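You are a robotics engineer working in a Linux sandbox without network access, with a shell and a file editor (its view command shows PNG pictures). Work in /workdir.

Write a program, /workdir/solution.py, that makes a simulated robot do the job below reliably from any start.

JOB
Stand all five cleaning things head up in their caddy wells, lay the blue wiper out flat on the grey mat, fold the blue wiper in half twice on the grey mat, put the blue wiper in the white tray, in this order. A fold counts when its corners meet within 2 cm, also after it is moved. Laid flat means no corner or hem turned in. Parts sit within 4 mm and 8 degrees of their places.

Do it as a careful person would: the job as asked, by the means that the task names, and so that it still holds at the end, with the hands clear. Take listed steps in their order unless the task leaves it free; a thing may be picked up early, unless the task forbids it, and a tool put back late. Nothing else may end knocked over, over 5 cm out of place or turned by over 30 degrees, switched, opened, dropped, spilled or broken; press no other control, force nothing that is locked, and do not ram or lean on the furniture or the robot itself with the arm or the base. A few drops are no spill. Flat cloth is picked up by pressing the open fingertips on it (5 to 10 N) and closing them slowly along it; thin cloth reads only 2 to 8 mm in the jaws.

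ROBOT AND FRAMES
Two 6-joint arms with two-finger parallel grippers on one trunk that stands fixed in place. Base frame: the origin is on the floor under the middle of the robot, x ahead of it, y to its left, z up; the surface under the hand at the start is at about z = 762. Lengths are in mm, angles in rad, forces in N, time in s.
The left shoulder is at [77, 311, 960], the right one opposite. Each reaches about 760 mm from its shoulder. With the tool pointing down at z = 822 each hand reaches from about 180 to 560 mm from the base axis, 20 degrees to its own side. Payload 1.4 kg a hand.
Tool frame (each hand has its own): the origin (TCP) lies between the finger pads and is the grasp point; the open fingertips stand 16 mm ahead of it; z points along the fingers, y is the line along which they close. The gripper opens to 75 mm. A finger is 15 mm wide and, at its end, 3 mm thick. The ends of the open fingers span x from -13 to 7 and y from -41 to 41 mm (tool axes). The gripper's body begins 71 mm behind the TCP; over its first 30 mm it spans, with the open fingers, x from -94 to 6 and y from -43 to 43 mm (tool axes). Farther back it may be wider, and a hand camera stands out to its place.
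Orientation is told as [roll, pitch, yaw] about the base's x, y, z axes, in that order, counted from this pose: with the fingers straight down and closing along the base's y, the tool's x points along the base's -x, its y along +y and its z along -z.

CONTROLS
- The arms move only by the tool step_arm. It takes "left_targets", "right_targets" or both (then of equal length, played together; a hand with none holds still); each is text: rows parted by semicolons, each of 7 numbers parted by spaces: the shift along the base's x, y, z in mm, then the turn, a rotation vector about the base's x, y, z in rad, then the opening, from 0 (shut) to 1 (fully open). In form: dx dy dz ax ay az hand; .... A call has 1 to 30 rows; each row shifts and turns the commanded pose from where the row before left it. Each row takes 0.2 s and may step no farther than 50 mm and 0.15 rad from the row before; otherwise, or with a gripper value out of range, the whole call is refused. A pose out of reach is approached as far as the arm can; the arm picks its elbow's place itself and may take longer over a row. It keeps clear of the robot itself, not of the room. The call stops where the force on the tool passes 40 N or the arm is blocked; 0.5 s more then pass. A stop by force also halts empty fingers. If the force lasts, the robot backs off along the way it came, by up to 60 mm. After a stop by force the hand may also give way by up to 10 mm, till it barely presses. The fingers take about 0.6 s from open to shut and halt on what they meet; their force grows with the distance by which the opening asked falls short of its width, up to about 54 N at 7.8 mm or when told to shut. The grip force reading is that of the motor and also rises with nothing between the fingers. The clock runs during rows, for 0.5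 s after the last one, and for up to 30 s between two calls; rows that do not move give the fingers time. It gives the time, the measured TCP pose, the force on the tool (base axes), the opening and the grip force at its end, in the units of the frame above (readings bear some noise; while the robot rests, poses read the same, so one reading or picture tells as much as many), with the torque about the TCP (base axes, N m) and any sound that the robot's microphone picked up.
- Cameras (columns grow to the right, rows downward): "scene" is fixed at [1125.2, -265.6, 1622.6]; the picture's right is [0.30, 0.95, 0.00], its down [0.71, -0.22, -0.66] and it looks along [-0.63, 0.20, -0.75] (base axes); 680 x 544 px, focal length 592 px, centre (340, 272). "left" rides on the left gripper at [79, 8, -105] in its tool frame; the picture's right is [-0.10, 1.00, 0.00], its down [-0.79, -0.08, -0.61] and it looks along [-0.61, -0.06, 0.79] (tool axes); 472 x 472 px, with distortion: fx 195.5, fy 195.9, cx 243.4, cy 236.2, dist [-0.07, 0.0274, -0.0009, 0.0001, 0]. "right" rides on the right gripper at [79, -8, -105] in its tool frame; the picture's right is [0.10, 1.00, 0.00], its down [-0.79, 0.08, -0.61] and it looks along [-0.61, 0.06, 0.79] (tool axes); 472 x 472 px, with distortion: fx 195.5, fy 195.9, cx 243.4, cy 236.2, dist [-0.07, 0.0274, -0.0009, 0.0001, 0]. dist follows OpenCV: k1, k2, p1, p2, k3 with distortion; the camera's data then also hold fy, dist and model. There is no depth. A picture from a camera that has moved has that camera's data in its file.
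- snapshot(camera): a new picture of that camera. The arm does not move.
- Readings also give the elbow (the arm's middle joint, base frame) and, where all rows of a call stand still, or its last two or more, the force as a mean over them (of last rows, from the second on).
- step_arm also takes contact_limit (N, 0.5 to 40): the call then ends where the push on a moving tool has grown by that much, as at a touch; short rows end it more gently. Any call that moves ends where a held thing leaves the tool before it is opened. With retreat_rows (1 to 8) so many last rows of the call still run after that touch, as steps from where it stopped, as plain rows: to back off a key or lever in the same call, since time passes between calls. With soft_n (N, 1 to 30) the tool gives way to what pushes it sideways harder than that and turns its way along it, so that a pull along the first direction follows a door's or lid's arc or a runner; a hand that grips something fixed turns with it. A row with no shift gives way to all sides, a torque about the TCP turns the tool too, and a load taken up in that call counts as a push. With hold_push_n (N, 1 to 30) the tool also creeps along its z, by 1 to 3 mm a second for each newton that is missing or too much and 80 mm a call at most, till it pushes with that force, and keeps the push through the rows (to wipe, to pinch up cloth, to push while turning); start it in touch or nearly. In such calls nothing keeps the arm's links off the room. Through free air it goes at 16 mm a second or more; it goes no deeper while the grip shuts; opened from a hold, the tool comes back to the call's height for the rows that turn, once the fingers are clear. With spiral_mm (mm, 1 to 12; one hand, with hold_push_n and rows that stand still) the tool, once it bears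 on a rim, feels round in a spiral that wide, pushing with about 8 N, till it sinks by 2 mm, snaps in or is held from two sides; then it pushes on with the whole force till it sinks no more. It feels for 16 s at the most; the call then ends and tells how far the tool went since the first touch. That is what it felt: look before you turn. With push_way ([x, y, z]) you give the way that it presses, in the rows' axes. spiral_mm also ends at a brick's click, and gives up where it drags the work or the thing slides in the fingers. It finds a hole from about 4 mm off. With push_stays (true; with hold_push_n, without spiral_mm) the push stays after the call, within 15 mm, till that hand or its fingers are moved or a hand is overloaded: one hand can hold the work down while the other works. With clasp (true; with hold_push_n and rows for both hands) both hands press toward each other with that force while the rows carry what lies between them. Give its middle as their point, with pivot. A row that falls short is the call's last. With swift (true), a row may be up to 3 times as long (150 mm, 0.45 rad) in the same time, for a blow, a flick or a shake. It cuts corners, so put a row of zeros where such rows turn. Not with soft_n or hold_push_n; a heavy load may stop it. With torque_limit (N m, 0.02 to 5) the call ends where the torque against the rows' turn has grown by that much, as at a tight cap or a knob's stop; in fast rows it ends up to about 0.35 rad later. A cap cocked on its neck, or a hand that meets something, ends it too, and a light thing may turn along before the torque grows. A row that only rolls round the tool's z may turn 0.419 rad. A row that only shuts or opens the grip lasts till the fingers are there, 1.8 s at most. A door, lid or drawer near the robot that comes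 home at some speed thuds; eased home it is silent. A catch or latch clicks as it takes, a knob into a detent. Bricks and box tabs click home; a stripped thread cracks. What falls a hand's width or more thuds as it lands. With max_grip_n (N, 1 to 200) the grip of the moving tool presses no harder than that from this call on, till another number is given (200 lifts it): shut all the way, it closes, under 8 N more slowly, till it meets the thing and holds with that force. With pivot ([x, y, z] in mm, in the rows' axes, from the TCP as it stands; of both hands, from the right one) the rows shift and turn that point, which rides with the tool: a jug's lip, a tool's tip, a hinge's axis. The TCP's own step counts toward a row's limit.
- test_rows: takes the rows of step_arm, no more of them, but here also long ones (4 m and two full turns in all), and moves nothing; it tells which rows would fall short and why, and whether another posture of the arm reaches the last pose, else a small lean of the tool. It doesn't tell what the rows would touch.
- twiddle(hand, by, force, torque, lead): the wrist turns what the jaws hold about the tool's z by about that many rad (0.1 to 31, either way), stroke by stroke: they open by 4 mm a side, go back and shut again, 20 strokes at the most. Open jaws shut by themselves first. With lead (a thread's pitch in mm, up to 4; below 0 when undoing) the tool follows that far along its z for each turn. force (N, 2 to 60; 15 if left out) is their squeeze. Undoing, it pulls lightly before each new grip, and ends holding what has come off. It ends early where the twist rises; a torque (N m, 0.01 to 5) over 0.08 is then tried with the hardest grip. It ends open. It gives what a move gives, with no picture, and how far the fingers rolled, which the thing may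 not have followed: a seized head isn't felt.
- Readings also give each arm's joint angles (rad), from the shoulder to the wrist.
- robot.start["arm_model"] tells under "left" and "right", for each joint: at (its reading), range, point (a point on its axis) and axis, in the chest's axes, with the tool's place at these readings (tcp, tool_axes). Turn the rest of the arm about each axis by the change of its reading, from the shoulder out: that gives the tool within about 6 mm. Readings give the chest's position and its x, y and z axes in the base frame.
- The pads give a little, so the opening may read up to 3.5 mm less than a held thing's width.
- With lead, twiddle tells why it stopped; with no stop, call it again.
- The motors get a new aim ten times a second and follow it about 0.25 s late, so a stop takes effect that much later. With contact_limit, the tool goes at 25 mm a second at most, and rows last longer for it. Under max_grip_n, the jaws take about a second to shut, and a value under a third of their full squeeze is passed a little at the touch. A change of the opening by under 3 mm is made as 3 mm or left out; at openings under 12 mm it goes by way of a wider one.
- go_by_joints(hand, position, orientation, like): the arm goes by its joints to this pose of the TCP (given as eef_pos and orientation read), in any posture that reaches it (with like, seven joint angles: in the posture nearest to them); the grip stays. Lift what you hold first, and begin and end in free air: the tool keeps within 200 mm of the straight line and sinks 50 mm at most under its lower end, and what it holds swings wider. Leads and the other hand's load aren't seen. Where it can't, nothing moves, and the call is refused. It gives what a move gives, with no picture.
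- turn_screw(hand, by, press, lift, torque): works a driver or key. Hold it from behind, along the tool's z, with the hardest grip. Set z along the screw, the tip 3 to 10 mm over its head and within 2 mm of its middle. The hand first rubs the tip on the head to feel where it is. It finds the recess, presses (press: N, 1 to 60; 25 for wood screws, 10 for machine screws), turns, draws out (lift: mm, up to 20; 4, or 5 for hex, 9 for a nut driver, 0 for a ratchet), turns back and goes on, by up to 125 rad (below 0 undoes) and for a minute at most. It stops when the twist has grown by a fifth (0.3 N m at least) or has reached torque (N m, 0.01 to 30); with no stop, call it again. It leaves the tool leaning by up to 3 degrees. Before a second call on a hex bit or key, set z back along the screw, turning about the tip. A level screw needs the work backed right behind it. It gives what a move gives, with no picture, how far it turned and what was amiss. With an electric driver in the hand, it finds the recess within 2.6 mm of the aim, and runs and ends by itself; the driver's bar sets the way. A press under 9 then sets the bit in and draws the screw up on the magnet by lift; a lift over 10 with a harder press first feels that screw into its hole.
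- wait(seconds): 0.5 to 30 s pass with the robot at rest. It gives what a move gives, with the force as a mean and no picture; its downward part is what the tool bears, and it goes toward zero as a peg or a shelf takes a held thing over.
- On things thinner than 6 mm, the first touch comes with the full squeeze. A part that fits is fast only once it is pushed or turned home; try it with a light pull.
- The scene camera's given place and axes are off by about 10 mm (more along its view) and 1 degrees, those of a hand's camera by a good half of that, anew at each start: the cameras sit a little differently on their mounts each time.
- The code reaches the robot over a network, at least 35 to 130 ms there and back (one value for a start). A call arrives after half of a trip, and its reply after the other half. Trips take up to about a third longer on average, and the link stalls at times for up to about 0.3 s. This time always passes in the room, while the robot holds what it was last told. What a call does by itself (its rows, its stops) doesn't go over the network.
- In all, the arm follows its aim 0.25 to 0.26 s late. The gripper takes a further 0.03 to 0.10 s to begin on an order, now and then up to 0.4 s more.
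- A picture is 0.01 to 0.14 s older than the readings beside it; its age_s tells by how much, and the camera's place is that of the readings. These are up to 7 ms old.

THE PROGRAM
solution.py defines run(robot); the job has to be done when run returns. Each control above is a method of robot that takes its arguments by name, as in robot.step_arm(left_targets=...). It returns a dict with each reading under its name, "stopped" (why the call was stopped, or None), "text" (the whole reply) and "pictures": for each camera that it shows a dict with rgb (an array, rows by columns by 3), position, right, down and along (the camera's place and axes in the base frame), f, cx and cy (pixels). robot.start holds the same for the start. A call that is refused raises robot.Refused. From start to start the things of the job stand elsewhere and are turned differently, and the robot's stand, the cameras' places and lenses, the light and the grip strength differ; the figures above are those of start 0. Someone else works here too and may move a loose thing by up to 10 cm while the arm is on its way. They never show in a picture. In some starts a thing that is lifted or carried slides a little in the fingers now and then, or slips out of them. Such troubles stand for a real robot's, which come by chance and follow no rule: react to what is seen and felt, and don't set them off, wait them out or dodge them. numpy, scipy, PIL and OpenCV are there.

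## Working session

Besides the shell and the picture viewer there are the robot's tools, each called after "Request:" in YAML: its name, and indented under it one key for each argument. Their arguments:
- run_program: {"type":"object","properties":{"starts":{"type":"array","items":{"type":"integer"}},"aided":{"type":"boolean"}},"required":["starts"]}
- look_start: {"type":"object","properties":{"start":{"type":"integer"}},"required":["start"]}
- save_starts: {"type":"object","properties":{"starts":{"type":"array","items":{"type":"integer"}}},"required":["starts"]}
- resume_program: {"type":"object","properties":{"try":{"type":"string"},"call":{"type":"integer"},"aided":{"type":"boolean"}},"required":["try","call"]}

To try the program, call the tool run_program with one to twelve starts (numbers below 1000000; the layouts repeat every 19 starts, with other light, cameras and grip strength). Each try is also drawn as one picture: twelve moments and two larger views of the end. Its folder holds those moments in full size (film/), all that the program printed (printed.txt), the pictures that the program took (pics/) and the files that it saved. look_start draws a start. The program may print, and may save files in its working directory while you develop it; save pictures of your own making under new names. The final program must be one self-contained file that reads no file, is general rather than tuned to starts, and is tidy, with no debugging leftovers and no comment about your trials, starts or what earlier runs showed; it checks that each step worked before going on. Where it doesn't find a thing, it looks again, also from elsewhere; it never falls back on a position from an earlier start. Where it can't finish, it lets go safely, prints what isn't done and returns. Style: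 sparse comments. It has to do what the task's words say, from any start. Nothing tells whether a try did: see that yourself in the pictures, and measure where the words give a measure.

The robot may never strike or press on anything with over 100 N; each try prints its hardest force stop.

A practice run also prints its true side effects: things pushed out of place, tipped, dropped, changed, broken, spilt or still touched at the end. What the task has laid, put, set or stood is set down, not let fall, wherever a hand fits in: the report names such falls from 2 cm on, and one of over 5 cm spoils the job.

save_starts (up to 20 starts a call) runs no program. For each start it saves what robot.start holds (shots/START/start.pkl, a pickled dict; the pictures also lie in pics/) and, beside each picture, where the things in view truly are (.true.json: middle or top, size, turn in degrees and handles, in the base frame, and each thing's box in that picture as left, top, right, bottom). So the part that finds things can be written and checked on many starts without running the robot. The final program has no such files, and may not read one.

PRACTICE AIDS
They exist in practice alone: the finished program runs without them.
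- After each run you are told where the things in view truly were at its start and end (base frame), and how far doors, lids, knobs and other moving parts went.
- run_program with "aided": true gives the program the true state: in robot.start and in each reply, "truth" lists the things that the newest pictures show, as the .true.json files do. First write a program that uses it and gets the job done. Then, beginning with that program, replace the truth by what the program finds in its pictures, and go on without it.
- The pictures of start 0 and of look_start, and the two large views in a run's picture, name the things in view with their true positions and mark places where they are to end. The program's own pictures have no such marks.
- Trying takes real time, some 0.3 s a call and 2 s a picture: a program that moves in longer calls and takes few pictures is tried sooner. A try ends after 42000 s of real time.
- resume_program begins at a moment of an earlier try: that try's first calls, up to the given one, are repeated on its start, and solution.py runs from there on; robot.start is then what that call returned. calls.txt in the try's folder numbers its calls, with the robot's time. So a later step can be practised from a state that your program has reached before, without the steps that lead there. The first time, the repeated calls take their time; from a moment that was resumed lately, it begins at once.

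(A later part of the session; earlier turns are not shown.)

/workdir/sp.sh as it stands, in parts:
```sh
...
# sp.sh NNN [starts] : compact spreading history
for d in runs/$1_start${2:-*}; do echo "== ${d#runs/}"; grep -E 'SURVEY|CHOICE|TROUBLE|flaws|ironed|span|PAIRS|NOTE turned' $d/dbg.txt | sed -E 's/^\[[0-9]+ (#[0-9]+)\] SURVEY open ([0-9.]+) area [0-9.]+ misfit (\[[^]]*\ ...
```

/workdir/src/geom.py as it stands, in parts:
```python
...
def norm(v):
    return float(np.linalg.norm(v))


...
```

```bash
cd /workdir && cat > cams.py <<'EOF'
import json,glob,re,numpy as np
seen={}
for f in sorted(glob.glob('runs/*_start*/pics/000_scene.json'))+sorted(glob.glob('shots/*/pics/000_scene.json')):
    n=int(re.search(r'(?:start|shots/)(\d+)',f).group(1))
    if n not in seen: seen[n]=json.load(open(f))
mats={n:next(t['top'] for t in json.load(open(f'shots/{n}/pics/000_scene.true.json')) if t['name']=='grey mat') for n in range(19)}
rows=[]
for n,j in seen.items():
    d=np.array(j['position'])-mats[n%19]
    rows.append((np.degrees(np.arctan2(d[1],d[0])),np.degrees(np.arctan2(d[2],np.hypot(*d[:2]))),np.linalg.norm(d),j['f'],n))
rows.sort()
if __name__=='__main__':
    print(len(rows)); print(' '.join('%d:%.0f/%.0f'%(r[4],r[0],r[1]) for r in rows if abs(r[0])>55))
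    a=np.array(rows); print('elev',a[:,1].min(),a[:,1].max(),'mm/px',np.percentile(a[:,2]/a[:,3],[0,50,100]))
EOF
python3 cams.py
```

```text
Traceback (most recent call last):
  File "/workdir/cams.py", line 6, in <module>
    mats={n:next(t['top'] for t in json.load(open(f'shots/{n}/pics/000_scene.true.json')) if t['name']=='grey mat') for n in range(19)}
            ~~~~^^^^^^^^^^^^^^^^^^^^^^^^^^^^^^^^^^^^^^^^^^^^^^^^^^^^^^^^^^^^^^^^^^^^^^^^^^^^^^^^^^^^^^^^^^^^^^^^^^^
  File "/workdir/cams.py", line 6, in <genexpr>
    mats={n:next(t['top'] for t in json.load(open(f'shots/{n}/pics/000_scene.true.json')) if t['name']=='grey mat') for n in range(19)}
                                                                                             ~^^^^^^^^
TypeError: string indices must be integers, not 'str'
```

```bash
cd /workdir; python3 -c "
import json; j=json.load(open('shots/0/pics/000_scene.true.json')); print(j.keys())"; sed -i "s/json.load(open(f'shots\/{n}\/pics\/000_scene.true.json'))/json.load(open(f'shots\/{n}\/pics\/000_scene.true.json'))['things']/" cams.py; python3 cams.py
```

```text
dict_keys(['time_s', 'things'])
161
59:-138/56 214:-89/60 51:-80/55 242:-69/57 255:-68/61 221:-66/59 200:-64/52 248:-63/53 1:-61/43 211:-61/53 39:-59/57 30:-59/48 213:-57/42 205:-56/51 223:-55/50 290:61/56 40:61/38 244:62/54 284:64/52 246:66/48 260:66/50 233:72/39 281:74/40 227:75/49 298:76/40 57:76/34 224:77/53 9:91/57
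elev 34.392459918026454 61.994777294378075 mm/px [1.61453039 2.01955456 2.57513038]
```

```bash
cd /workdir && for s in 57 63 64 69 71 73 74; do echo "== $s"; grep -E 'PAIRS|NOTE (misfit|course|under|clamp|over rim|in tray|z axis)' runs/107_start$s/dbg.txt | sed -E 's/^\[[0-9]+ (#[0-9]+)\]/\1/; s/ xy \[[^]]*\]//; s/NOTE //; s/\. +/ /g; s/\.\]/]/g; s/ +/ /g' ; done
```

```text
== 57
#415 PAIRS 1 [7 9] rel [[0, 0, 3], [-61, 281, 4], [-64, 289, 2], [-6, 3, 2]]
#415 misfit 6 28 [22 5 3 2] True [ 416 -103 793] 0.18
#418 under [-4.3 -2.3 -3.8] [-0.7 -2 2.5]
#421 clamp 1.9
#421 course 1.15 back 0 x -65
#424 z axis [ 3.7 0.2 -9.3] [-56.3 -47.8 21.7]
#428 PAIRS 2 [13 10 8 5 5 4] rel [[0, 0, 2], [-5, -12, 4], [-6, -8, 2], [-3, -7, 5]]
#428 misfit 19 3 [1 9 3 9] True
#434 under [ 1.7 -5.4 -4 ] [ 1 -2.2 1.4]
#437 clamp 3.4
#441 over rim [-2 45 39] [-56.1 -29.4] [ 99.4 209.4] -23 -62 1.15 1.0
#447 PAIRS 2 [11 8 9 5 8 10] rel [[0, 0, 5], [-9, -7, 5], [-8, -2, 4], [-2, -9, 7]]
#447 misfit 27 5 [ 7 4 8 15] False
#447 in tray [ -82.4 -111.1] [72.4 70.6]
#448 PAIRS 2 [11 8 9 5 8 10] rel [[0, 0, 5], [-9, -7, 5], [-8, -2, 4], [-2, -9, 7]]
#448 misfit 27 6 [ 8 4 8 15] False
== 63
#788 PAIRS 1 [11 3] rel [[0, 0, 7], [30, -289, 3], [33, -288, 2], [-11, -3, 8]]
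#788 misfit 3 26 [22 3 3 3] True [406 -95 794] 0.09
#791 under [-6.5 -5.8 -0.2] [-1.6 -2.2 3.3]
#794 clamp 2.0
#794 course 1.15 back 0 x -63
#797 z axis [ 4 0.4 -9.1] [-58.6 -42.2 22.9]
#801 PAIRS 2 [ 6 14 9 9 10 19] rel [[0, 0, 8], [-1, -3, 13], [4, -8, 19], [-9, -2, 7]]
#801 misfit 4 3 [2 2 4 0] True
#807 under [ 6.6 -6.1 1.3] [-1.5 -4.6 3.8]
#810 clamp 2.6
#814 over rim [-1 45 37] [-96.2 -12.5] [ 86 143.6] 4 -27 1.15 1.05
#820 PAIRS 2 [ 5 14 6 10 8 17] rel [[0, 0, 10], [0, -4, 13], [3, -10, 20], [-6, -1, 9]]
#820 misfit 5 2 [1 2 5 2] False
#820 in tray [-77.7 -83.1] [79 68.7]
== 64
#291 PAIRS 1 [6 8] rel [[0, 0, 2], [-4, 4, 3], [42, -283, 3], [35, -287, 2]]
#291 misfit 4 24 [16 4 2 7] True [406 -95 794] 0.1
#294 under [-7.1 -2.5 -0.3] [-2.1 -1.7 3 ]
#297 clamp 2.1
#297 course 1.15 back 100 x -61
#299 PAIRS drawn [4 5] rel [[0, 0, 2], [-2, 2, 5], [42, -290, 15], [38, -291, 13]]
#302 z axis [ 4.3 0.9 -9 ] [-52.2 -41.2 20.8]
#306 PAIRS 2 [ 4 9 7 10 9 5] rel [[0, 0, 2], [-2, 4, 2], [8, 3, 2], [6, 0, 5]]
#306 misfit 4 3 [2 6 4 7] True
#311 under [ 7.2 -6.8 1.4] [ 0.1 -2.8 1.8]
#314 clamp 2.4
#318 over rim [-0 46 37] [-90.1 -19.3] [ 89.5 142.1] 0 -24 1.15 1.0
#324 PAIRS 2 [2 7 6 8 8 6] rel [[0, 0, 4], [-1, 2, 4], [7, 1, 4], [4, -3, 7]]
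#324 misfit 4 2 [2 5 4 6] False
#324 in tray [-87.8 -90.9] [83.6 74.4]
== 69
#364 PAIRS 1 [9 5] rel [[0, 0, 2], [-35, 287, 5], [-39, 290, 3], [-9, -2, 2]]
#364 misfit 6 34 [23 3 1 6] True [379 -98 793] 0.09
#367 under [-3.9 -3.4 -3.7] [-1.6 -0.5 1.1]
#370 clamp 2.0
#370 course 1.15 back 40 x -63
#372 PAIRS drawn [9 6] rel [[0, 0, 19], [-26, 293, 6], [-30, 297, 3], [-8, 1, 16]]
#375 z axis [ 4.2 0.6 -9.1] [-61.2 -40.6 19.5]
#379 PAIRS 2 [ 8 11 8 5 5 9] rel [[0, 0, 6], [-5, -6, 5], [-9, -4, 2], [-5, -5, 10]]
#379 misfit 9 2 [ 2 5 1 13] True
#384 under [-0.4 -4.8 -3.7] [-2.2 -2.5 1.5]
#387 clamp 2.8
#391 over rim [-1 46 39] [-49.7 25 ] [114.4 168.8] -25 -50 1.15 1.1
#397 PAIRS 2 [6 8 7 2 6 7] rel [[0, 0, 6], [-6, -1, 5], [-8, -1, 4], [-4, -6, 7]]
#397 misfit 5 2 [1 5 1 5] False
#397 in tray [-76.9 -78.5] [88.1 83.6]
== 71
#294 PAIRS 1 [4 8] rel [[0, 0, 2], [2, 0, 5], [42, -286, 4], [34, -284, 2]]
#294 misfit 6 26 [24 2 3 6] True [406 -96 794] 0.1
#297 under [-5.4 -4.2 0.8] [-1.7 -2.2 3 ]
#300 clamp 2.1
#300 course 1.15 back 50 x -62
#302 PAIRS drawn [4 6] rel [[0, 0, 2], [2, 0, 5], [35, -293, 17], [30, -290, 15]]
#305 z axis [ 4.3 0.6 -9 ] [-57.5 -40.9 22.5]
#309 PAIRS 2 [ 3 9 12 7 11 9] rel [[0, 0, 2], [2, 1, 4], [9, -1, 4], [6, -9, 8]]
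#309 misfit 1 1 [2 5 2 7] True
#315 under [ 6.9 -6.3 1.6] [-0.7 -3.3 3.1]
#318 clamp 2.3
#322 over rim [-0 46 38] [-92.1 -8.3] [ 84.4 137.3] 3 -19 1.15 1.15
#328 PAIRS 2 [ 2 7 12 7 12 10] rel [[0, 0, 4], [1, 1, 5], [7, -2, 5], [3, -10, 9]]
#328 misfit 3 1 [1 4 1 5] False
#328 in tray [-76.4 -79.1] [80.2 73.3]
== 73
#336 PAIRS 1 [15 9] rel [[0, 0, 2], [12, -9, 3], [41, -298, 3], [36, -291, 2]]
#336 misfit 9 23 [26 4 11 2] True [ 403 -104 795] 0.09
#339 under [-3 -5.1 1.1] [ 0.3 -0.8 1.2]
#342 clamp 2.0
#342 course 1.15 back 0 x -63
#345 z axis [ 3.6 -0.2 -9.3] [-59.8 -41.2 22.7]
#349 PAIRS 2 [ 8 16 24 9 17 12] rel [[0, 0, 2], [7, -3, 3], [16, -4, 2], [17, -16, 5]]
#349 misfit 12 2 [6 4 5 5] True
#355 under [ 4.1 -5.2 2.2] [-1.1 -1.8 3.1]
#358 clamp 2.7
#362 over rim [-2 47 40] [-91 -14.8] [107.1 147.6] -10 -28 1.15 0.75
#368 PAIRS 2 [ 6 15 21 9 16 12] rel [[0, 0, 4], [4, -4, 5], [11, -10, 4], [5, -20, 8]]
#368 misfit 6 2 [2 5 5 6] False
#368 in tray [ -96.1 -102.8] [96.2 81.1]
== 74
#294 PAIRS 1 [5 7] rel [[0, 0, 2], [3, -3, 5], [65, -282, 3], [59, -285, 2]]
#294 misfit 7 29 [31 3 4 4] True [ 394 -103 794] 0.2
#297 under [-1.4 -2.5 -0.6] [-1.4 0.4 0.2]
#300 clamp 2.0
#300 course 1.15 back 0 x -62
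#303 z axis [ 3.6 0.3 -9.3] [-53.4 -49.6 19 ]
#307 PAIRS 2 [ 4 16 18 15 17 6] rel [[0, 0, 2], [2, 1, 5], [10, -12, 3], [8, -15, 8]]
#307 misfit 4 1 [2 4 7 2] True
#313 under [ 6 -4 1.7] [ 0.4 -2.7 2.2]
#316 clamp 4.8
#320 over rim [-0 44 39] [-72.3 -0.5] [ 89.9 136.6] -9 -20 1.15 0.9
#326 PAIRS 2 [ 4 20 25 18 23 7] rel [[0, 0, 4], [1, -2, 7], [8, -18, 5], [6, -24, 7]]
#326 misfit 37 2 [ 2 6 10 2] False
#326 in tray [-88.2 -77.9] [80.3 78 ]
#327 PAIRS 2 [ 4 20 25 18 23 7] rel [[0, 0, 4], [1, -2, 7], [8, -18, 5], [6, -24, 7]]
#327 misfit 37 3 [ 3 5 11 2] False
#540 PAIRS 1 [4 1] rel [[0, 0, 3], [59, -283, 11], [59, -283, 10], [-1, -4, 2]]
#540 misfit 6 28 [31 4 2 4] True [ 396 -103 794] 0.21
#543 under [-6.4 -6.8 -0.9] [-3.5 -3.1 5.3]
#546 clamp 2.0
#546 course 1.15 back 0 x -64
#549 z axis [ 3.6 0.2 -9.3] [-55.9 -49.5 19.8]
#553 PAIRS 2 [ 7 13 6 6 6 11] rel [[0, 0, 4], [4, -5, 6], [8, -9, 9], [0, -6, 2]]
#553 misfit 8 4 [7 8 4 3] True
#559 under [ 6.2 -4.4 1.2] [ 0.4 -3.4 2.8]
#562 clamp 8.6
#566 over rim [ 0 48 35] [-64.5 5.1] [ 95 135.7] -15 -16 1.15 0.9
#572 PAIRS 2 [ 7 8 31 1 38 39] rel [[0, 0, 4], [6, -3, 5], [7, -4, 5], [-31, 4, 4]]
#572 misfit 36 6 [ 2 15 6 5] False
#572 in tray [-83 -59.9] [77.5 73.2]
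```

```bash
cd /workdir && W=380 python3 cv.py 7 230 107_57:411-447/half,under,shut,drawn,arc,survey,gate,down 107_74:290-326,536-572/half,under,shut,drawn,arc,survey,gate,down
```

```text
(no output)
```

View /workdir/v/a.png

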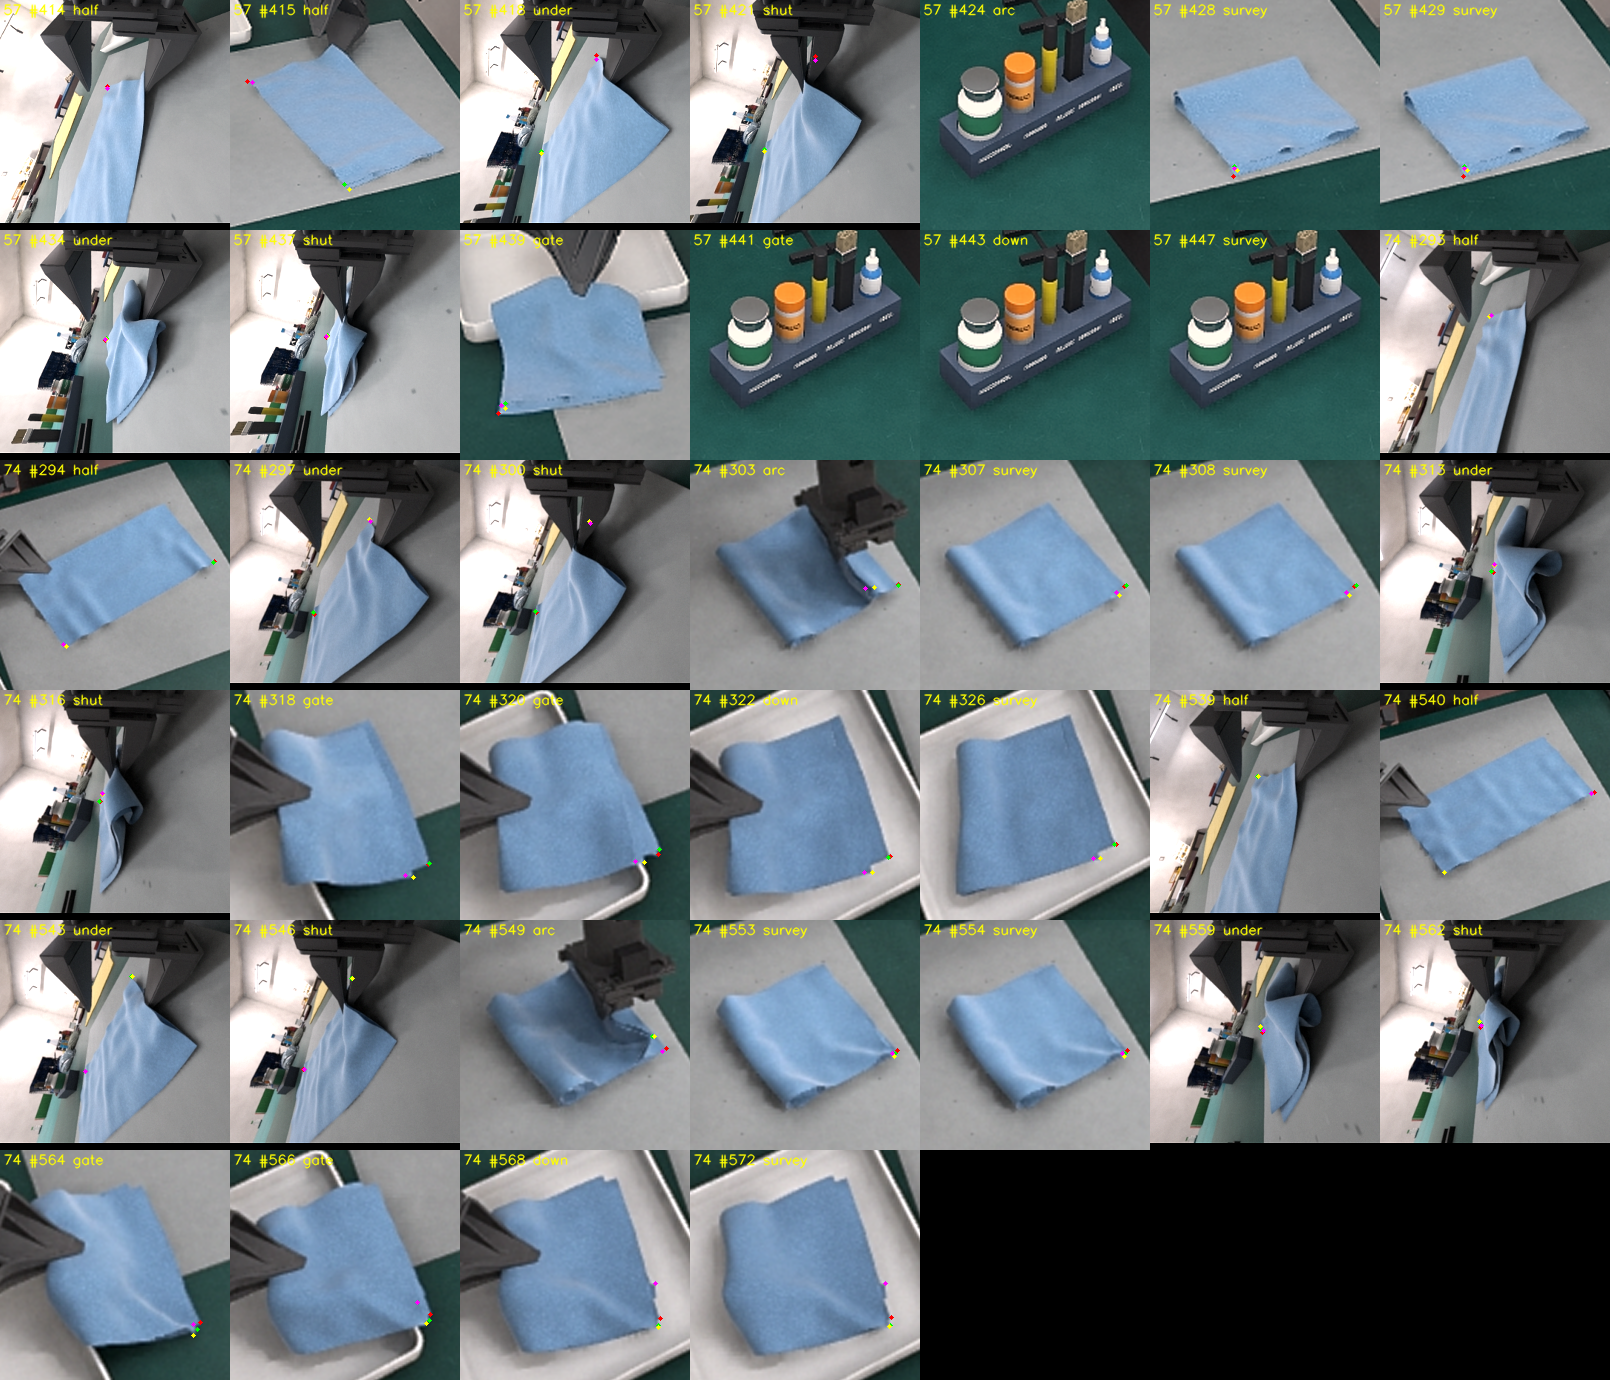

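```bash
cd /workdir && W=400 python3 cv.py 3 520 107_63:703-708/examine 107_66:309-314/examine 107_68:509-513/examine
```

```text
(no output)
```

View /workdir/v/a.png

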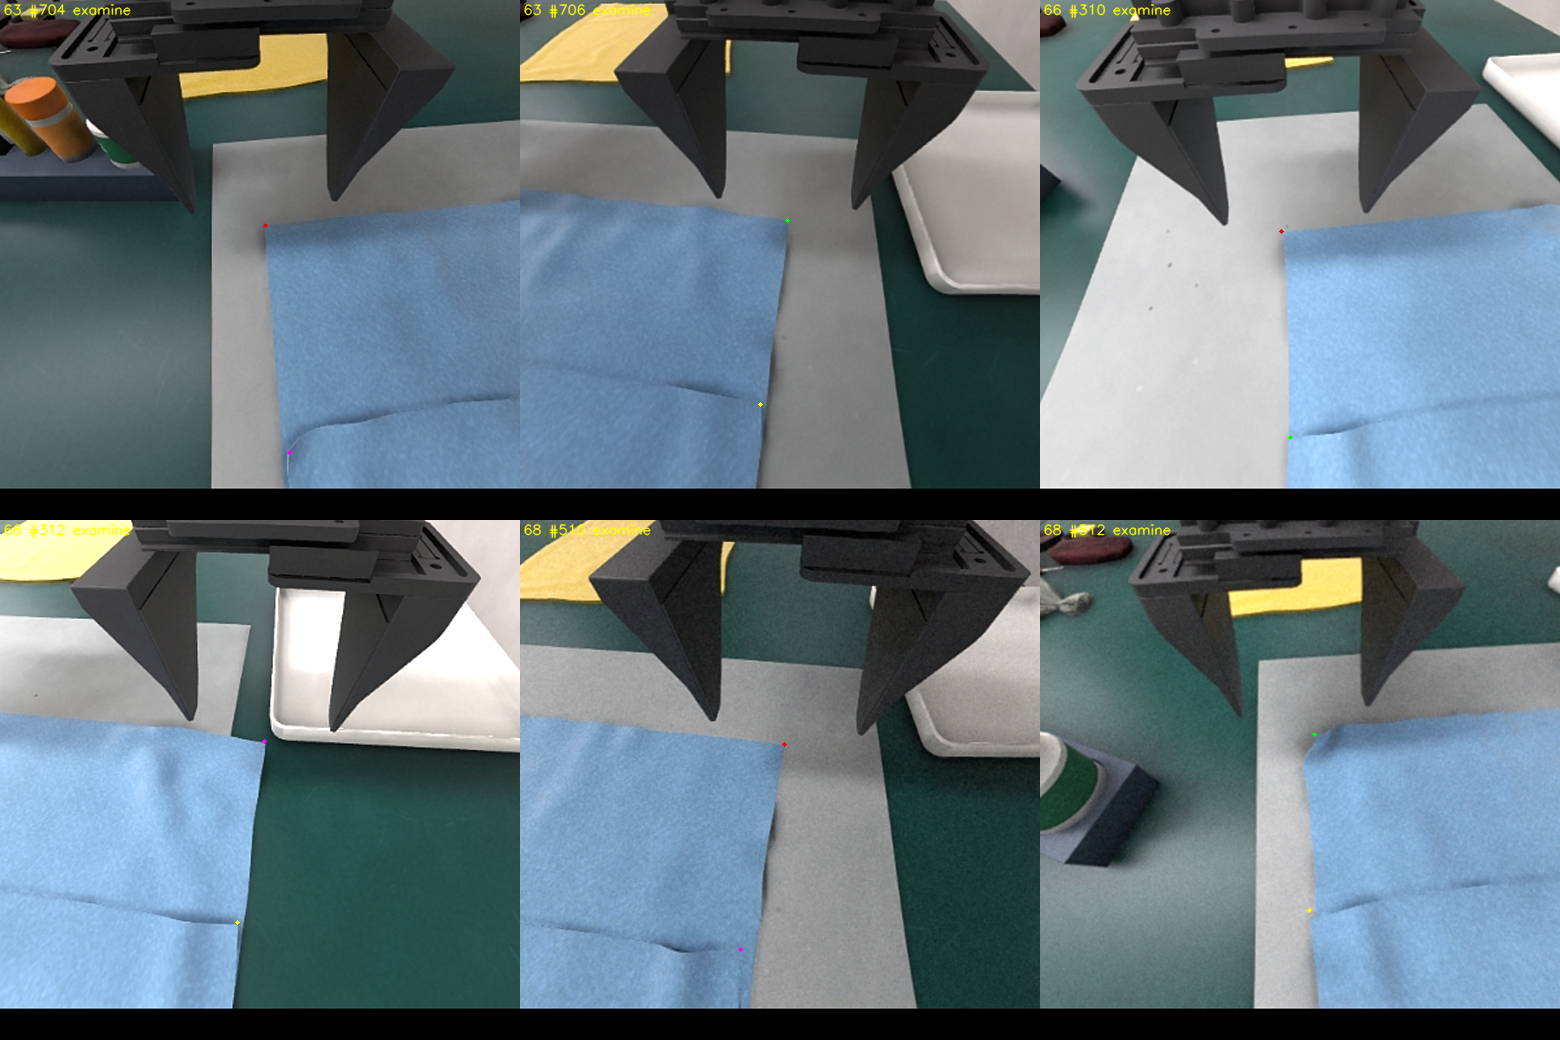

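```bash
cd /workdir; W=380 python3 cv.py 6 270 107_63:801-820/under,shut,survey,down 107_64:306-324/under,shut,survey,down 107_69:379-397/under,shut,survey,down 107_71:309-328/under,shut,survey,down 107_73:349-368/under,shut,survey,down; cat src/arm.py
```

```text
FINGERTIP, TIP = vec(5.1, 39.1, 16.0), vec(2, 0, 15)
# A finger is a triangular plate. Along the tool's z: its far edge and its half thickness.
FINGER = [(13.5, -9, 2), (8, -13, 2.5), (1, -19, 3.2), (-7, -26, 4.2), (-16, -35, 5.6), (-27, -48, 7.7),
          (-40, -66, 10.2), (-58, -94, 13.5)]
PALM = np.array(list(itertools.product((-95, -18), (-50, 50), (-62, -230))), float)


def hand_balls(gap):
    """Balls (x, y, z, radius) that fill the hand, in the tool frame."""
    balls = [(x, way * (gap / 2 + r), z, r) for z, edge, r in FINGER for way in (-1, 1)
             for x in np.linspace(edge + r, 7 - r, 5)]
    balls += [(x, y, -87, 18) for x in (-82, -57, -32, -8) for y in (-28, 0, 28)]
    balls += [(-44, 0, z, 31) for z in (-110, -140, -170, -200)]
    return np.array(balls + [(5, 0, -123, 7), (25, 0, -123, 7), (45, 0, -123, 7), (81, 0, -121, 23)], float)


def finger_corners(gap, way):
    """Corners of a solid a little larger than one finger, in the tool frame."""
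    sections = [(17.5, -6, 2)] + FINGER
    return np.array([(x, way * (gap / 2 + y), z) for z, edge, r in sections for x in (edge - 1, 9) for y in (-2, 2 * r + 2)])


class Arm:
    """One arm, with a model of how its true pose departs from the readings, learned from its camera."""

    # Joint offsets, base shift and turn, camera shift and turn, sag, play.
    USUAL = np.r_[np.zeros(10), np.radians(-0.6), np.zeros(7), np.radians([0.05, 0.08, 0.4, 0.21, 0.17])]
    DOUBT = np.r_[np.radians([0.5, 0.5, 0.8, 4, 3, 4]), 18, 10, 4, np.radians([0.25, 0.6, 1.2]),
                  4, 4, 9, np.radians([0.45] * 3), np.radians([0.03, 0.06, 0.2, 0.15, 0.12])]
    STIFFNESS = vec(80, 80, 80, 10, 10, 10)

    def __init__(self, start, side):
        self.side, self.sign = side, 1 if side == "left" else -1
        self.chain = Chain(start, side)
        self.error, self.doubt = self.USUAL.copy(), np.diag(self.DOUBT ** 2)
        self.sightings, self.tips = [], []
        self.opening, self.load = 1.0, np.zeros((0, 4))
        self.take(start)
        self.command = self.reading
        self.mount = inv(self.reading) @ View(start["pictures"][side]).told
        self.calibrate()

    def take(self, reply):
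        get = lambda key: np.array(reply[f"{self.side}_{key}"], float)
        self.reading = pose(get("eef_pos"), Rotation.from_euler("xyz", get("orientation")).as_matrix() @ TOOL_DOWN)
        self.joints = self.chain.inverse(self.reading)
        self.force, self.gap, self.squeeze = get("contact_force"), float(get("finger_gap")), float(get("finger_force"))

    def slack(self, q, error):
        loads = self.chain.loads(q)
        slack = error[:6] + loads * np.r_[0, error[18:21], 0, 0]
        return slack + np.tanh(loads * 10) * np.r_[0, 0, 0, error[21:23], 0]

    def footing(self, error):
        return nudged(pose(self.chain.base), error[6:12]) @ pose(-self.chain.base)

    def tool_at(self, q, error=None):
        error = self.error if error is None else error
        return self.footing(error) @ self.chain.forward(q + self.slack(q, error))

    def true_mount(self, error=None):
        return self.mount @ nudged(np.eye(4), (self.error if error is None else error)[12:18])

    def joints_for(self, T):
        q = self.chain.inverse(inv(self.footing(self.error)) @ T)
        return q - self.slack(q - self.slack(q, self.error), self.error)

    def pushing(self, T, force, point=TIP):
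        """The aim at which the soft joints make the tool, held up at T, push with this force."""
        q = self.joints_for(T)
        tool, points, axes = self.chain.frames(q)
        torques = (np.cross(apply(tool, point) - points, force) * axes).sum(1) / 1000
        return self.tool_at(q + torques / self.STIFFNESS)

    def reaches(self, T, margin=0.04):
        return self.chain.margin(self.joints_for(np.asarray(T))) > margin

    def balls(self, T, gap=None):
        """Centres and radii of balls that fill the load, the hand and the arm at tool poses T."""
        hand = np.r_[self.load, hand_balls(self.gap if gap is None else gap)]
        T = np.asarray(T)
        points = self.chain.frames(self.joints_for(T))[1]
        links = [points[..., j, :] * (1 - f) + points[..., j + 1, :] * f for j in (1, 2) for f in (0.2, 0.4, 0.6, 0.8, 1)]
        links = np.stack(links + [points[..., 4, :], points[..., 0, :]], -2) + self.error[6:9]
        centres = hand[:, :3] @ np.swapaxes(T[..., :3, :3], -1, -2) + T[..., None, :3, 3]
        return np.concatenate([centres, links], -2), np.r_[hand[:, 3], [44] * 10, 60, 50]

    @property
    def pose(self):
        return self.tool_at(self.joints)

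    @property
    def aim(self):
        return self.tool_at(self.chain.inverse(self.command))

    @property
    def tip(self):
        return apply(self.pose, TIP)

    def camera_spread(self, q):
        camera = lambda error: self.tool_at(q, error) @ self.true_mount(error)
        now = camera(self.error)
        J = np.array([twist_between(now, camera(self.error + step)) for step in np.diag(self.DOUBT) * 0.01]).T
        J /= self.DOUBT * 0.01
        return J @ self.doubt @ J.T + spread_of(0.7, 0.15)

    def add_sighting(self, view, q):
        noise = spread_of(0.4, 0.1)
        values, vectors = np.linalg.eigh(view.info @ np.linalg.inv(np.eye(6) + noise @ view.info))
        self.sightings.append((q, view.pose, (vectors * np.sqrt(np.maximum(values, 0))).T))

    def add_fingertips(self, view):
        """Measures the points of the open fingers where they stand against the mat."""
        for way in (-1, 1):
            point = FINGERTIP * vec(1, way, 1)
            u, v = np.round(view.pixels(apply(inv(self.true_mount()), point))).astype(int)
            patch = view.image[v - 24:v + 25, u - 22:u + 23].mean(2)
            dark = cv2.resize(patch, None, fx=4, fy=4, interpolation=cv2.INTER_CUBIC) < 0.68 * np.median(patch[:8])
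            labels = ndimage.label(dark)[0]
            dark &= labels == np.bincount(labels[-1], dark[-1]).argmax()
            rows = np.flatnonzero(dark.any(1))
            if len(rows) and 8 < rows[0] < 170 and np.median(view.map("mat")[v - 24:v + 4, u - 22:u + 23]) > 0.7:
                columns = np.nonzero(dark[rows[0]:rows[0] + 8])[1]
                if np.ptp(columns) < 32 and not dark[:rows[0] + 12, [0, -1]].any():
                    apex = (vec(columns.mean(), rows[0] - 0.5) + 0.5) / 4 - 0.5 + (u - 22, v - 24)
                    self.tips.append((point, apex, view.pixels))

    def calibrate(self):
        # In the middle of its field the grasp point is read nearly right, however the hand is tilted.
        middle = tool_pose((400, 280 * self.sign, 850))
        blank = (self.chain.inverse(middle), np.eye(4), np.zeros((6, 6)))
        q, seen, roots = (np.array(column) for column in zip(blank, *self.sightings))
        near = lambda apex, reach: sum(norm(apex - tip[1]) < reach for tip in self.tips)
        agreeing = [tip for tip in self.tips if 2 * near(tip[1], 2) > near(tip[1], 55)]

        def misses(scaled):
            error = self.USUAL + scaled * self.DOUBT
            mount, tools = self.true_mount(error), self.tool_at(q, error)
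            cameras = tools @ mount
            turn = Rotation.from_matrix(cameras[:, :3, :3] @ seen[:, :3, :3].transpose(0, 2, 1)).as_rotvec()
            twist = np.c_[cameras[:, :3, 3] - seen[:, :3, 3], turn]
            tips = [(pixels(apply(inv(mount), point)) - apex) / 0.6 for point, apex, pixels in agreeing]
            return np.r_[(roots @ twist[..., None]).ravel(), np.ravel(tips), (tools[0] - middle)[:3, 3] / 6, scaled]

        first = (self.error - self.USUAL) / self.DOUBT
        fit = optimize.least_squares(misses, first, loss="soft_l1", f_scale=2.5, max_nfev=15)
        self.error = self.USUAL + fit.x * self.DOUBT
        self.doubt = np.linalg.inv(fit.jac.T @ fit.jac + 0.1 * np.eye(len(first))) * np.outer(self.DOUBT, self.DOUBT)
```

View /workdir/v/a.png

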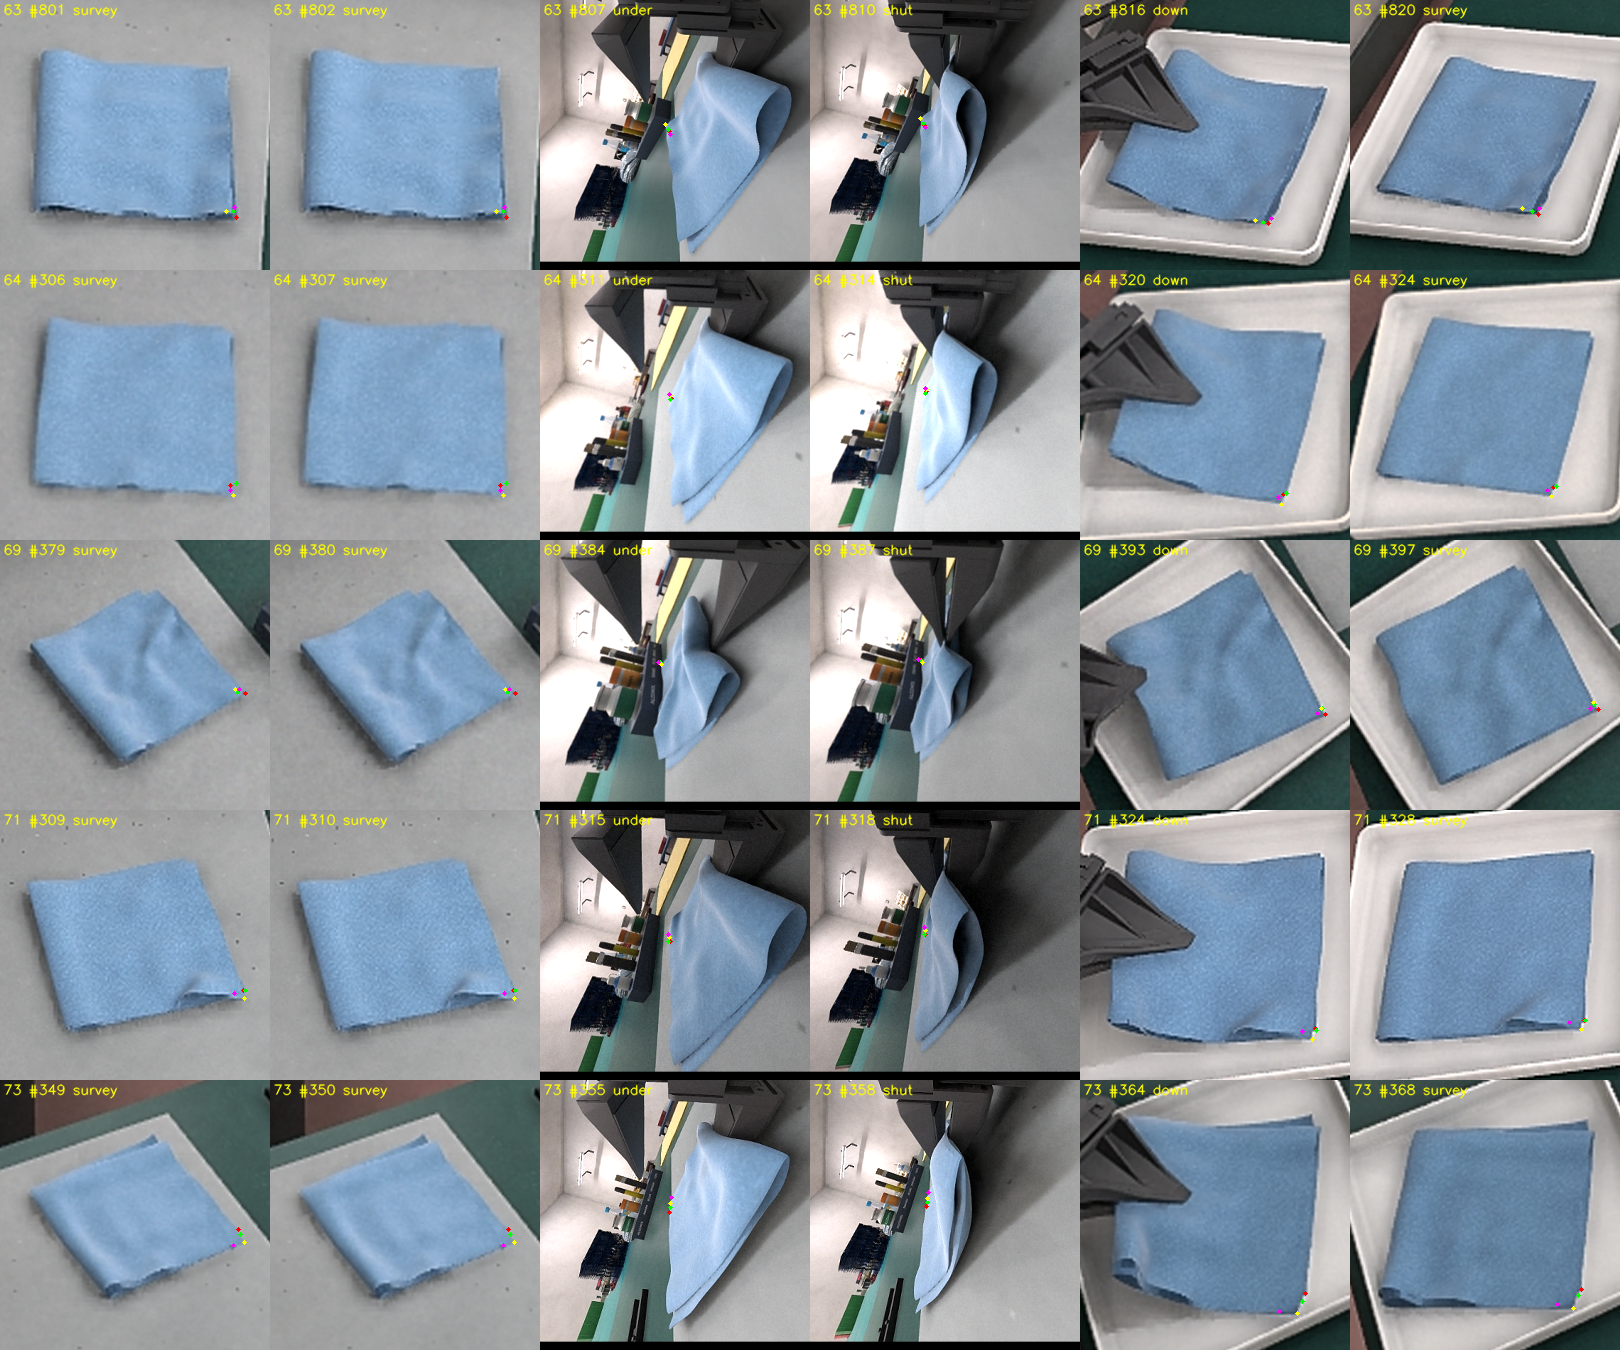

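```bash
cd /workdir && cat dev.py && cat src/cam.py | sed -n 1,115p
```

```text
import pickle,sys,glob,os,json
for f in open('/workdir/parts.txt').read().split(): exec(open(f'/workdir/src/{f}.py').read())
np.set_printoptions(precision=2,suppress=True,linewidth=170)
def save(name,im): cv2.imwrite('/workdir/v/'+name+'.png',np.ascontiguousarray(im[...,::-1]) if im.ndim==3 else im)
def grid(ims,nc):
    H=max(i.shape[0] for i in ims);W=max(i.shape[1] for i in ims); nr=(len(ims)+nc-1)//nc
    M=np.zeros((nr*H,nc*W,3),np.uint8)
    for k,im in enumerate(ims):
        if im.ndim==2: im=np.dstack([im]*3)
        M[k//nc*H:k//nc*H+im.shape[0],k%nc*W:k%nc*W+im.shape[1]]=im
    return M
def dots(im,px,col,s=1,r=1):
    for p in np.asarray(px).reshape(-1,2):
        if np.abs(p).max()<5000: cv2.circle(im,(int(round((p[0]+.5)*s-.5)),int(round((p[1]+.5)*s-.5))),r,col,-1)
def up(im,s): return cv2.resize(im,None,fx=s,fy=s,interpolation=cv2.INTER_CUBIC)
def truth_pose(t):
    n=t['name']; c=np.array(t['centre']); L=t['size'][2]; yaw=np.radians(t['yaw'])
    R=rot(yaw*Z)
    if t['tilt']>45: R=R@rot(np.pi/2*X)
    return pose(c-R[:,2]*L/2,R)
def tdict(tr): return {t['name'].replace('cleaning gel','gel'):t for t in tr}
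def outline_im(v,bodies,s=3,reach=2,box=None,others=()):
    im=up(np.clip(v.image,0,255).astype(np.uint8),s); allp=[]
    for b in bodies:
        p=b.shape.outline(apply(inv(b.pose),v.eye))[0]; w=apply(b.pose,p); w=w[~hidden(w,v.eye,[x for x in (*bodies,*others) if x.shape.length>3])]
        px=v.project(w); px=px[v.shows(px)]; allp.append(px); dots(im,px,(255,0,0),s)
        m=match_outline(v,b,reach,[x for x in (*bodies,*others) if x.shape.length>3])
        if m is not None: dots(im,m[1],(0,255,0),s)
    if box=='auto':
        a=np.concatenate(allp)
        if len(a): lo=np.maximum(a.min(0)-12,0).astype(int); hi=(a.max(0)+12).astype(int); im=im[lo[1]*s:hi[1]*s,lo[0]*s:hi[0]*s]
    return im
def load_run(d):
    D=pickle.load(open(d+'/log.pkl','rb'))
    files={}
    for f in sorted(glob.glob(d+'/pics/*.png'),key=lambda f:int(os.path.basename(f).split('_')[0])):
        b=os.path.basename(f)
        if not b.startswith('000'): files.setdefault(b.split('_')[1][:-4],[]).append(f)
    cnt={}
    for e in D['log']:
        cnt[e['cam']]=cnt.get(e['cam'],0)+1
    idx={c:len(files[c])-cnt[c] for c in cnt}
    for e in D['log']:
        e['file']=files[e['cam']][idx[e['cam']]]; idx[e['cam']]+=1
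    return D
def view_of(e):
    v=View({**e['lens'],'rgb':cv2.imread(e['file'])[...,::-1]},e['gain']); v.pose=e['pose']; v.name=e['cam']; return v
def lines(im,px,col,s=1,closed=False,w=1):
    cv2.polylines(im,[np.round(((np.asarray(px)+.5)*s-.5)*16).astype(np.int32)],closed,col,w,cv2.LINE_AA,4)
def text(im,t,p=(3,14),col=(255,255,0),sc=0.45):
    cv2.putText(im,str(t),(int(p[0]),int(p[1])),cv2.FONT_HERSHEY_SIMPLEX,sc,col,1,cv2.LINE_AA)
def fixed_of(D,p):
    c=np.array(next(t for t in D['start']['truth'] if t['name']=='grey mat')['top']); c[2]=MAT_TOP
    return apply(D['mat']@inv(pose(c)),p)
def top_view(v,centre,half=240,cell=1.0,z=763):
    a=np.arange(half,-half,-cell); P=np.zeros((len(a),len(a),3)); P[...,0]=centre[0]+a[:,None]; P[...,1]=centre[1]+a[None,:]; P[...,2]=z
    return np.clip(v.sample(v.project(P)),0,255).astype(np.uint8), (lambda p:(np.array(centre[:2])+half-np.asarray(p)[...,:2])[...,::-1]/cell)
def cloth_sheet(d,tags=None,top=True,cell=1.3,cams=('scene',)):
    D=load_run(d); ims=[]
    for e in D['log']:
        if e['cam'] not in cams or not e['tag'] or (tags and not any(e['tag'].startswith(t) for t in tags)): continue
        v=view_of(e); t=tdict(e['truth'] or []).get('blue wiper')
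        if top: im,f=top_view(v,D['mat'][:3,3],cell=cell)
        else: im=np.clip(v.image,0,255).astype(np.uint8); f=v.project
        im=np.ascontiguousarray(im)
        if t:
            c=fixed_of(D,np.array(t['own_corners']))
            for k,p in enumerate(c):
                q=f(v.on_level(v.project(p),763)) if top else f(p); dots(im,q,(255,0,0),r=2); text(im,k,q+3,(255,60,60))
        text(im,f"{d[5:]} #{e['n']} {e['tag']} "+(str(t['lies_open']) if t else '')); ims.append(im)
    return ims
def covered_view(D,e):
    v=view_of(e)
    if e['cam'] in SIDES:
        for c in (PALM,finger_corners(e['gaps'][e['cam']],-1),finger_corners(e['gaps'][e['cam']],1)): v.cover(apply(e['tools'][e['cam']],c))
    return v
def true_body(D,T,name):
    t=T[{'caddy':'cleaning caddy'}.get(name,name)]; P=truth_pose(t); P[:3,3]=fixed_of(D,P[:3,3]); P[:3,:3]=D['mat'][:3,:3]@P[:3,:3]; return P
# Ranges of log(red / green), log(blue / green) and brightness, where the mat reads (140, 140, 140).
COLOURS = {
    "mat": ((-0.08, 0.10), (-0.07, 0.07), (80, 215)),
    "table": ((-1.6, -0.13), (-0.25, 0.03), (12, 170)),
    "wiper": ((-0.85, -0.15), (0.14, 0.50), (28, 255)),
    "slate": ((-0.22, 0.00), (0.10, 0.32), (50, 215)),
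    "white": ((-0.13, 0.12), (-0.10, 0.08), (70, 260)),
    "tray": ((-0.06, 0.12), (-0.09, 0.06), (95, 260)),
    "frosted": ((-0.15, 0.15), (-0.10, 0.08), (45, 220)),
    "black": ((-0.10, 0.25), (-0.08, 0.22), (5, 95)),
    "green": ((-1.8, -0.35), (-0.9, -0.33), (25, 170)),
    "orange": ((0.25, 1.3), (-1.9, -0.35), (55, 260)),
    "yellow": ((-0.03, 0.20), (-2.2, -0.50), (70, 260)),
    "blue": ((-2.6, -0.45), (0.28, 1.0), (35, 260)),
    "bristle": ((0.08, 0.28), (-0.50, -0.16), (50, 235)),
}


def likeness(rgb, colour):
    red, green, blue = (rgb[..., k] + 6.0 for k in range(3))
    value = np.maximum(np.maximum(red, green), blue) - 6.0
    soft = 0.035 + 1.2 / green
    (r0, r1), (b0, b1), (v0, v1) = COLOURS[colour]
    r, b = np.log(red / green), np.log(blue / green)
    out = (np.maximum(np.maximum(r0 - r, r - r1), 0) ** 2 + np.maximum(np.maximum(b0 - b, b - b1), 0) ** 2) / soft ** 2
    out += (np.maximum(v0 - value, 0) / (0.15 * v0)) ** 2 + (np.maximum(value - v1, 0) / (0.1 * v1)) ** 2
    return np.exp(-0.5 * out)


class View:
    """A colour-balanced picture with its lens and the camera's pose."""

    def __init__(self, picture, gain=(1.06, 1.0, 1.0)):
        self.raw = np.asarray(picture["rgb"])
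        self.height, self.width = self.raw.shape[:2]
        axes = np.array([picture[k] for k in ("right", "down", "along")], float).T
        self.told = pose(picture["position"], Rotation.from_matrix(axes).as_matrix())
        self.pose, self.spread = self.told, None
        self.focal = vec(picture["f"], picture.get("fy", picture["f"]))
        self.centre = vec(picture["cx"], picture["cy"]) - 0.5
        self.dist = np.array(picture.get("dist", [0] * 5), float)
        self.image = cv2.GaussianBlur(self.raw.astype(np.float32), (0, 0), 0.6) * np.float32(gain)
        self.covered = np.zeros((self.height, self.width), np.float32)
        self.maps = {}

    @property
    def eye(self):
        return self.pose[:3, 3]

    def distort(self, x, y):
        k1, k2, p1, p2, k3 = self.dist
        r2 = np.minimum(x * x + y * y, 5.0)
        gain = 1 + r2 * (k1 + r2 * (k2 + r2 * k3))
        return (x * gain + 2 * p1 * x * y + p2 * (r2 + 2 * x * x),
                y * gain + p1 * (r2 + 2 * y * y) + 2 * p2 * x * y)

    def pixels(self, local):
        depth = np.maximum(local[..., 2], 0.01)
        bent = self.distort(local[..., 0] / depth, local[..., 1] / depth)
        return np.stack(bent, -1) * self.focal + self.centre

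    def project(self, points):
        return self.pixels(apply(inv(self.pose), points))

    def rays(self, pixels):
        seen = (np.asarray(pixels, float) - self.centre) / self.focal
        flat = seen.copy()
        for _ in range(12):
            flat += 0.8 * (seen - np.stack(self.distort(flat[..., 0], flat[..., 1]), -1))
        return unit(np.concatenate([flat, np.ones_like(flat[..., :1])], -1)) @ self.pose[:3, :3].T

    def on_level(self, pixels, z):
        rays = self.rays(pixels)
        return self.eye + rays * (z - self.eye[2]) / np.minimum(rays[..., 2:], -1e-3)

    def sample(self, pixels, image=None):
        image = self.image if image is None else image
        shape = np.shape(pixels)[:-1]
        flat = np.clip(np.reshape(pixels, (-1, 2)), -10, 2000)
        padded = np.zeros(((len(flat) // 512 + 1) * 512, 2), np.float32)
        padded[:len(flat)] = flat
        got = cv2.remap(image, padded.reshape(-1, 512, 2), None, cv2.INTER_LINEAR, borderMode=cv2.BORDER_REPLICATE)
        return got.reshape(len(padded), -1)[:len(flat)].reshape(shape + image.shape[2:])

    def shows(self, pixels, border=3):
        inside = ((pixels[..., 0] > border) & (pixels[..., 0] < self.width - 1 - border)
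                  & (pixels[..., 1] > border) & (pixels[..., 1] < self.height - 1 - border))
        return inside & (self.sample(pixels, self.covered) < 0.5)

    def map(self, colour):
        if colour not in self.maps:
            self.maps[colour] = likeness(self.image, colour).astype(np.float32)
        return self.maps[colour]

    def evidence(self, points, colour):
        """How much the picture shows this colour at these places, and which of them it shows at all."""
        pixels = self.project(points)
        shown = self.shows(pixels)
        return self.sample(pixels, self.map(colour)) * shown, shown

    def cover(self, corners):
        """Marks what a convex solid with these corners hides."""
        local = apply(inv(self.pose), corners)
        pairs = np.triu_indices(len(local), 1)
        local = np.concatenate([local[pairs[0]] * f + local[pairs[1]] * (1 - f) for f in np.linspace(0, 1, 5)])
        local = local[local[:, 2] > 0.3 * np.linalg.norm(local, axis=1)]
        if len(local) > 2:
            hull = cv2.convexHull(np.round(self.pixels(local)).astype(np.int32))
            cv2.fillConvexPoly(self.covered, hull, 1.0)

    def cover_balls(self, centres, radii):
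        for local, radius in zip(apply(inv(self.pose), centres), radii):
            if local[2] > 0.3 * norm(local):
                size = self.focal[0] * (radius + 6) * norm(local) / local[2] ** 2
                cv2.circle(self.covered, tuple(int(round(v)) for v in self.pixels(local)), int(size) + 1, 1.0, -1)
```

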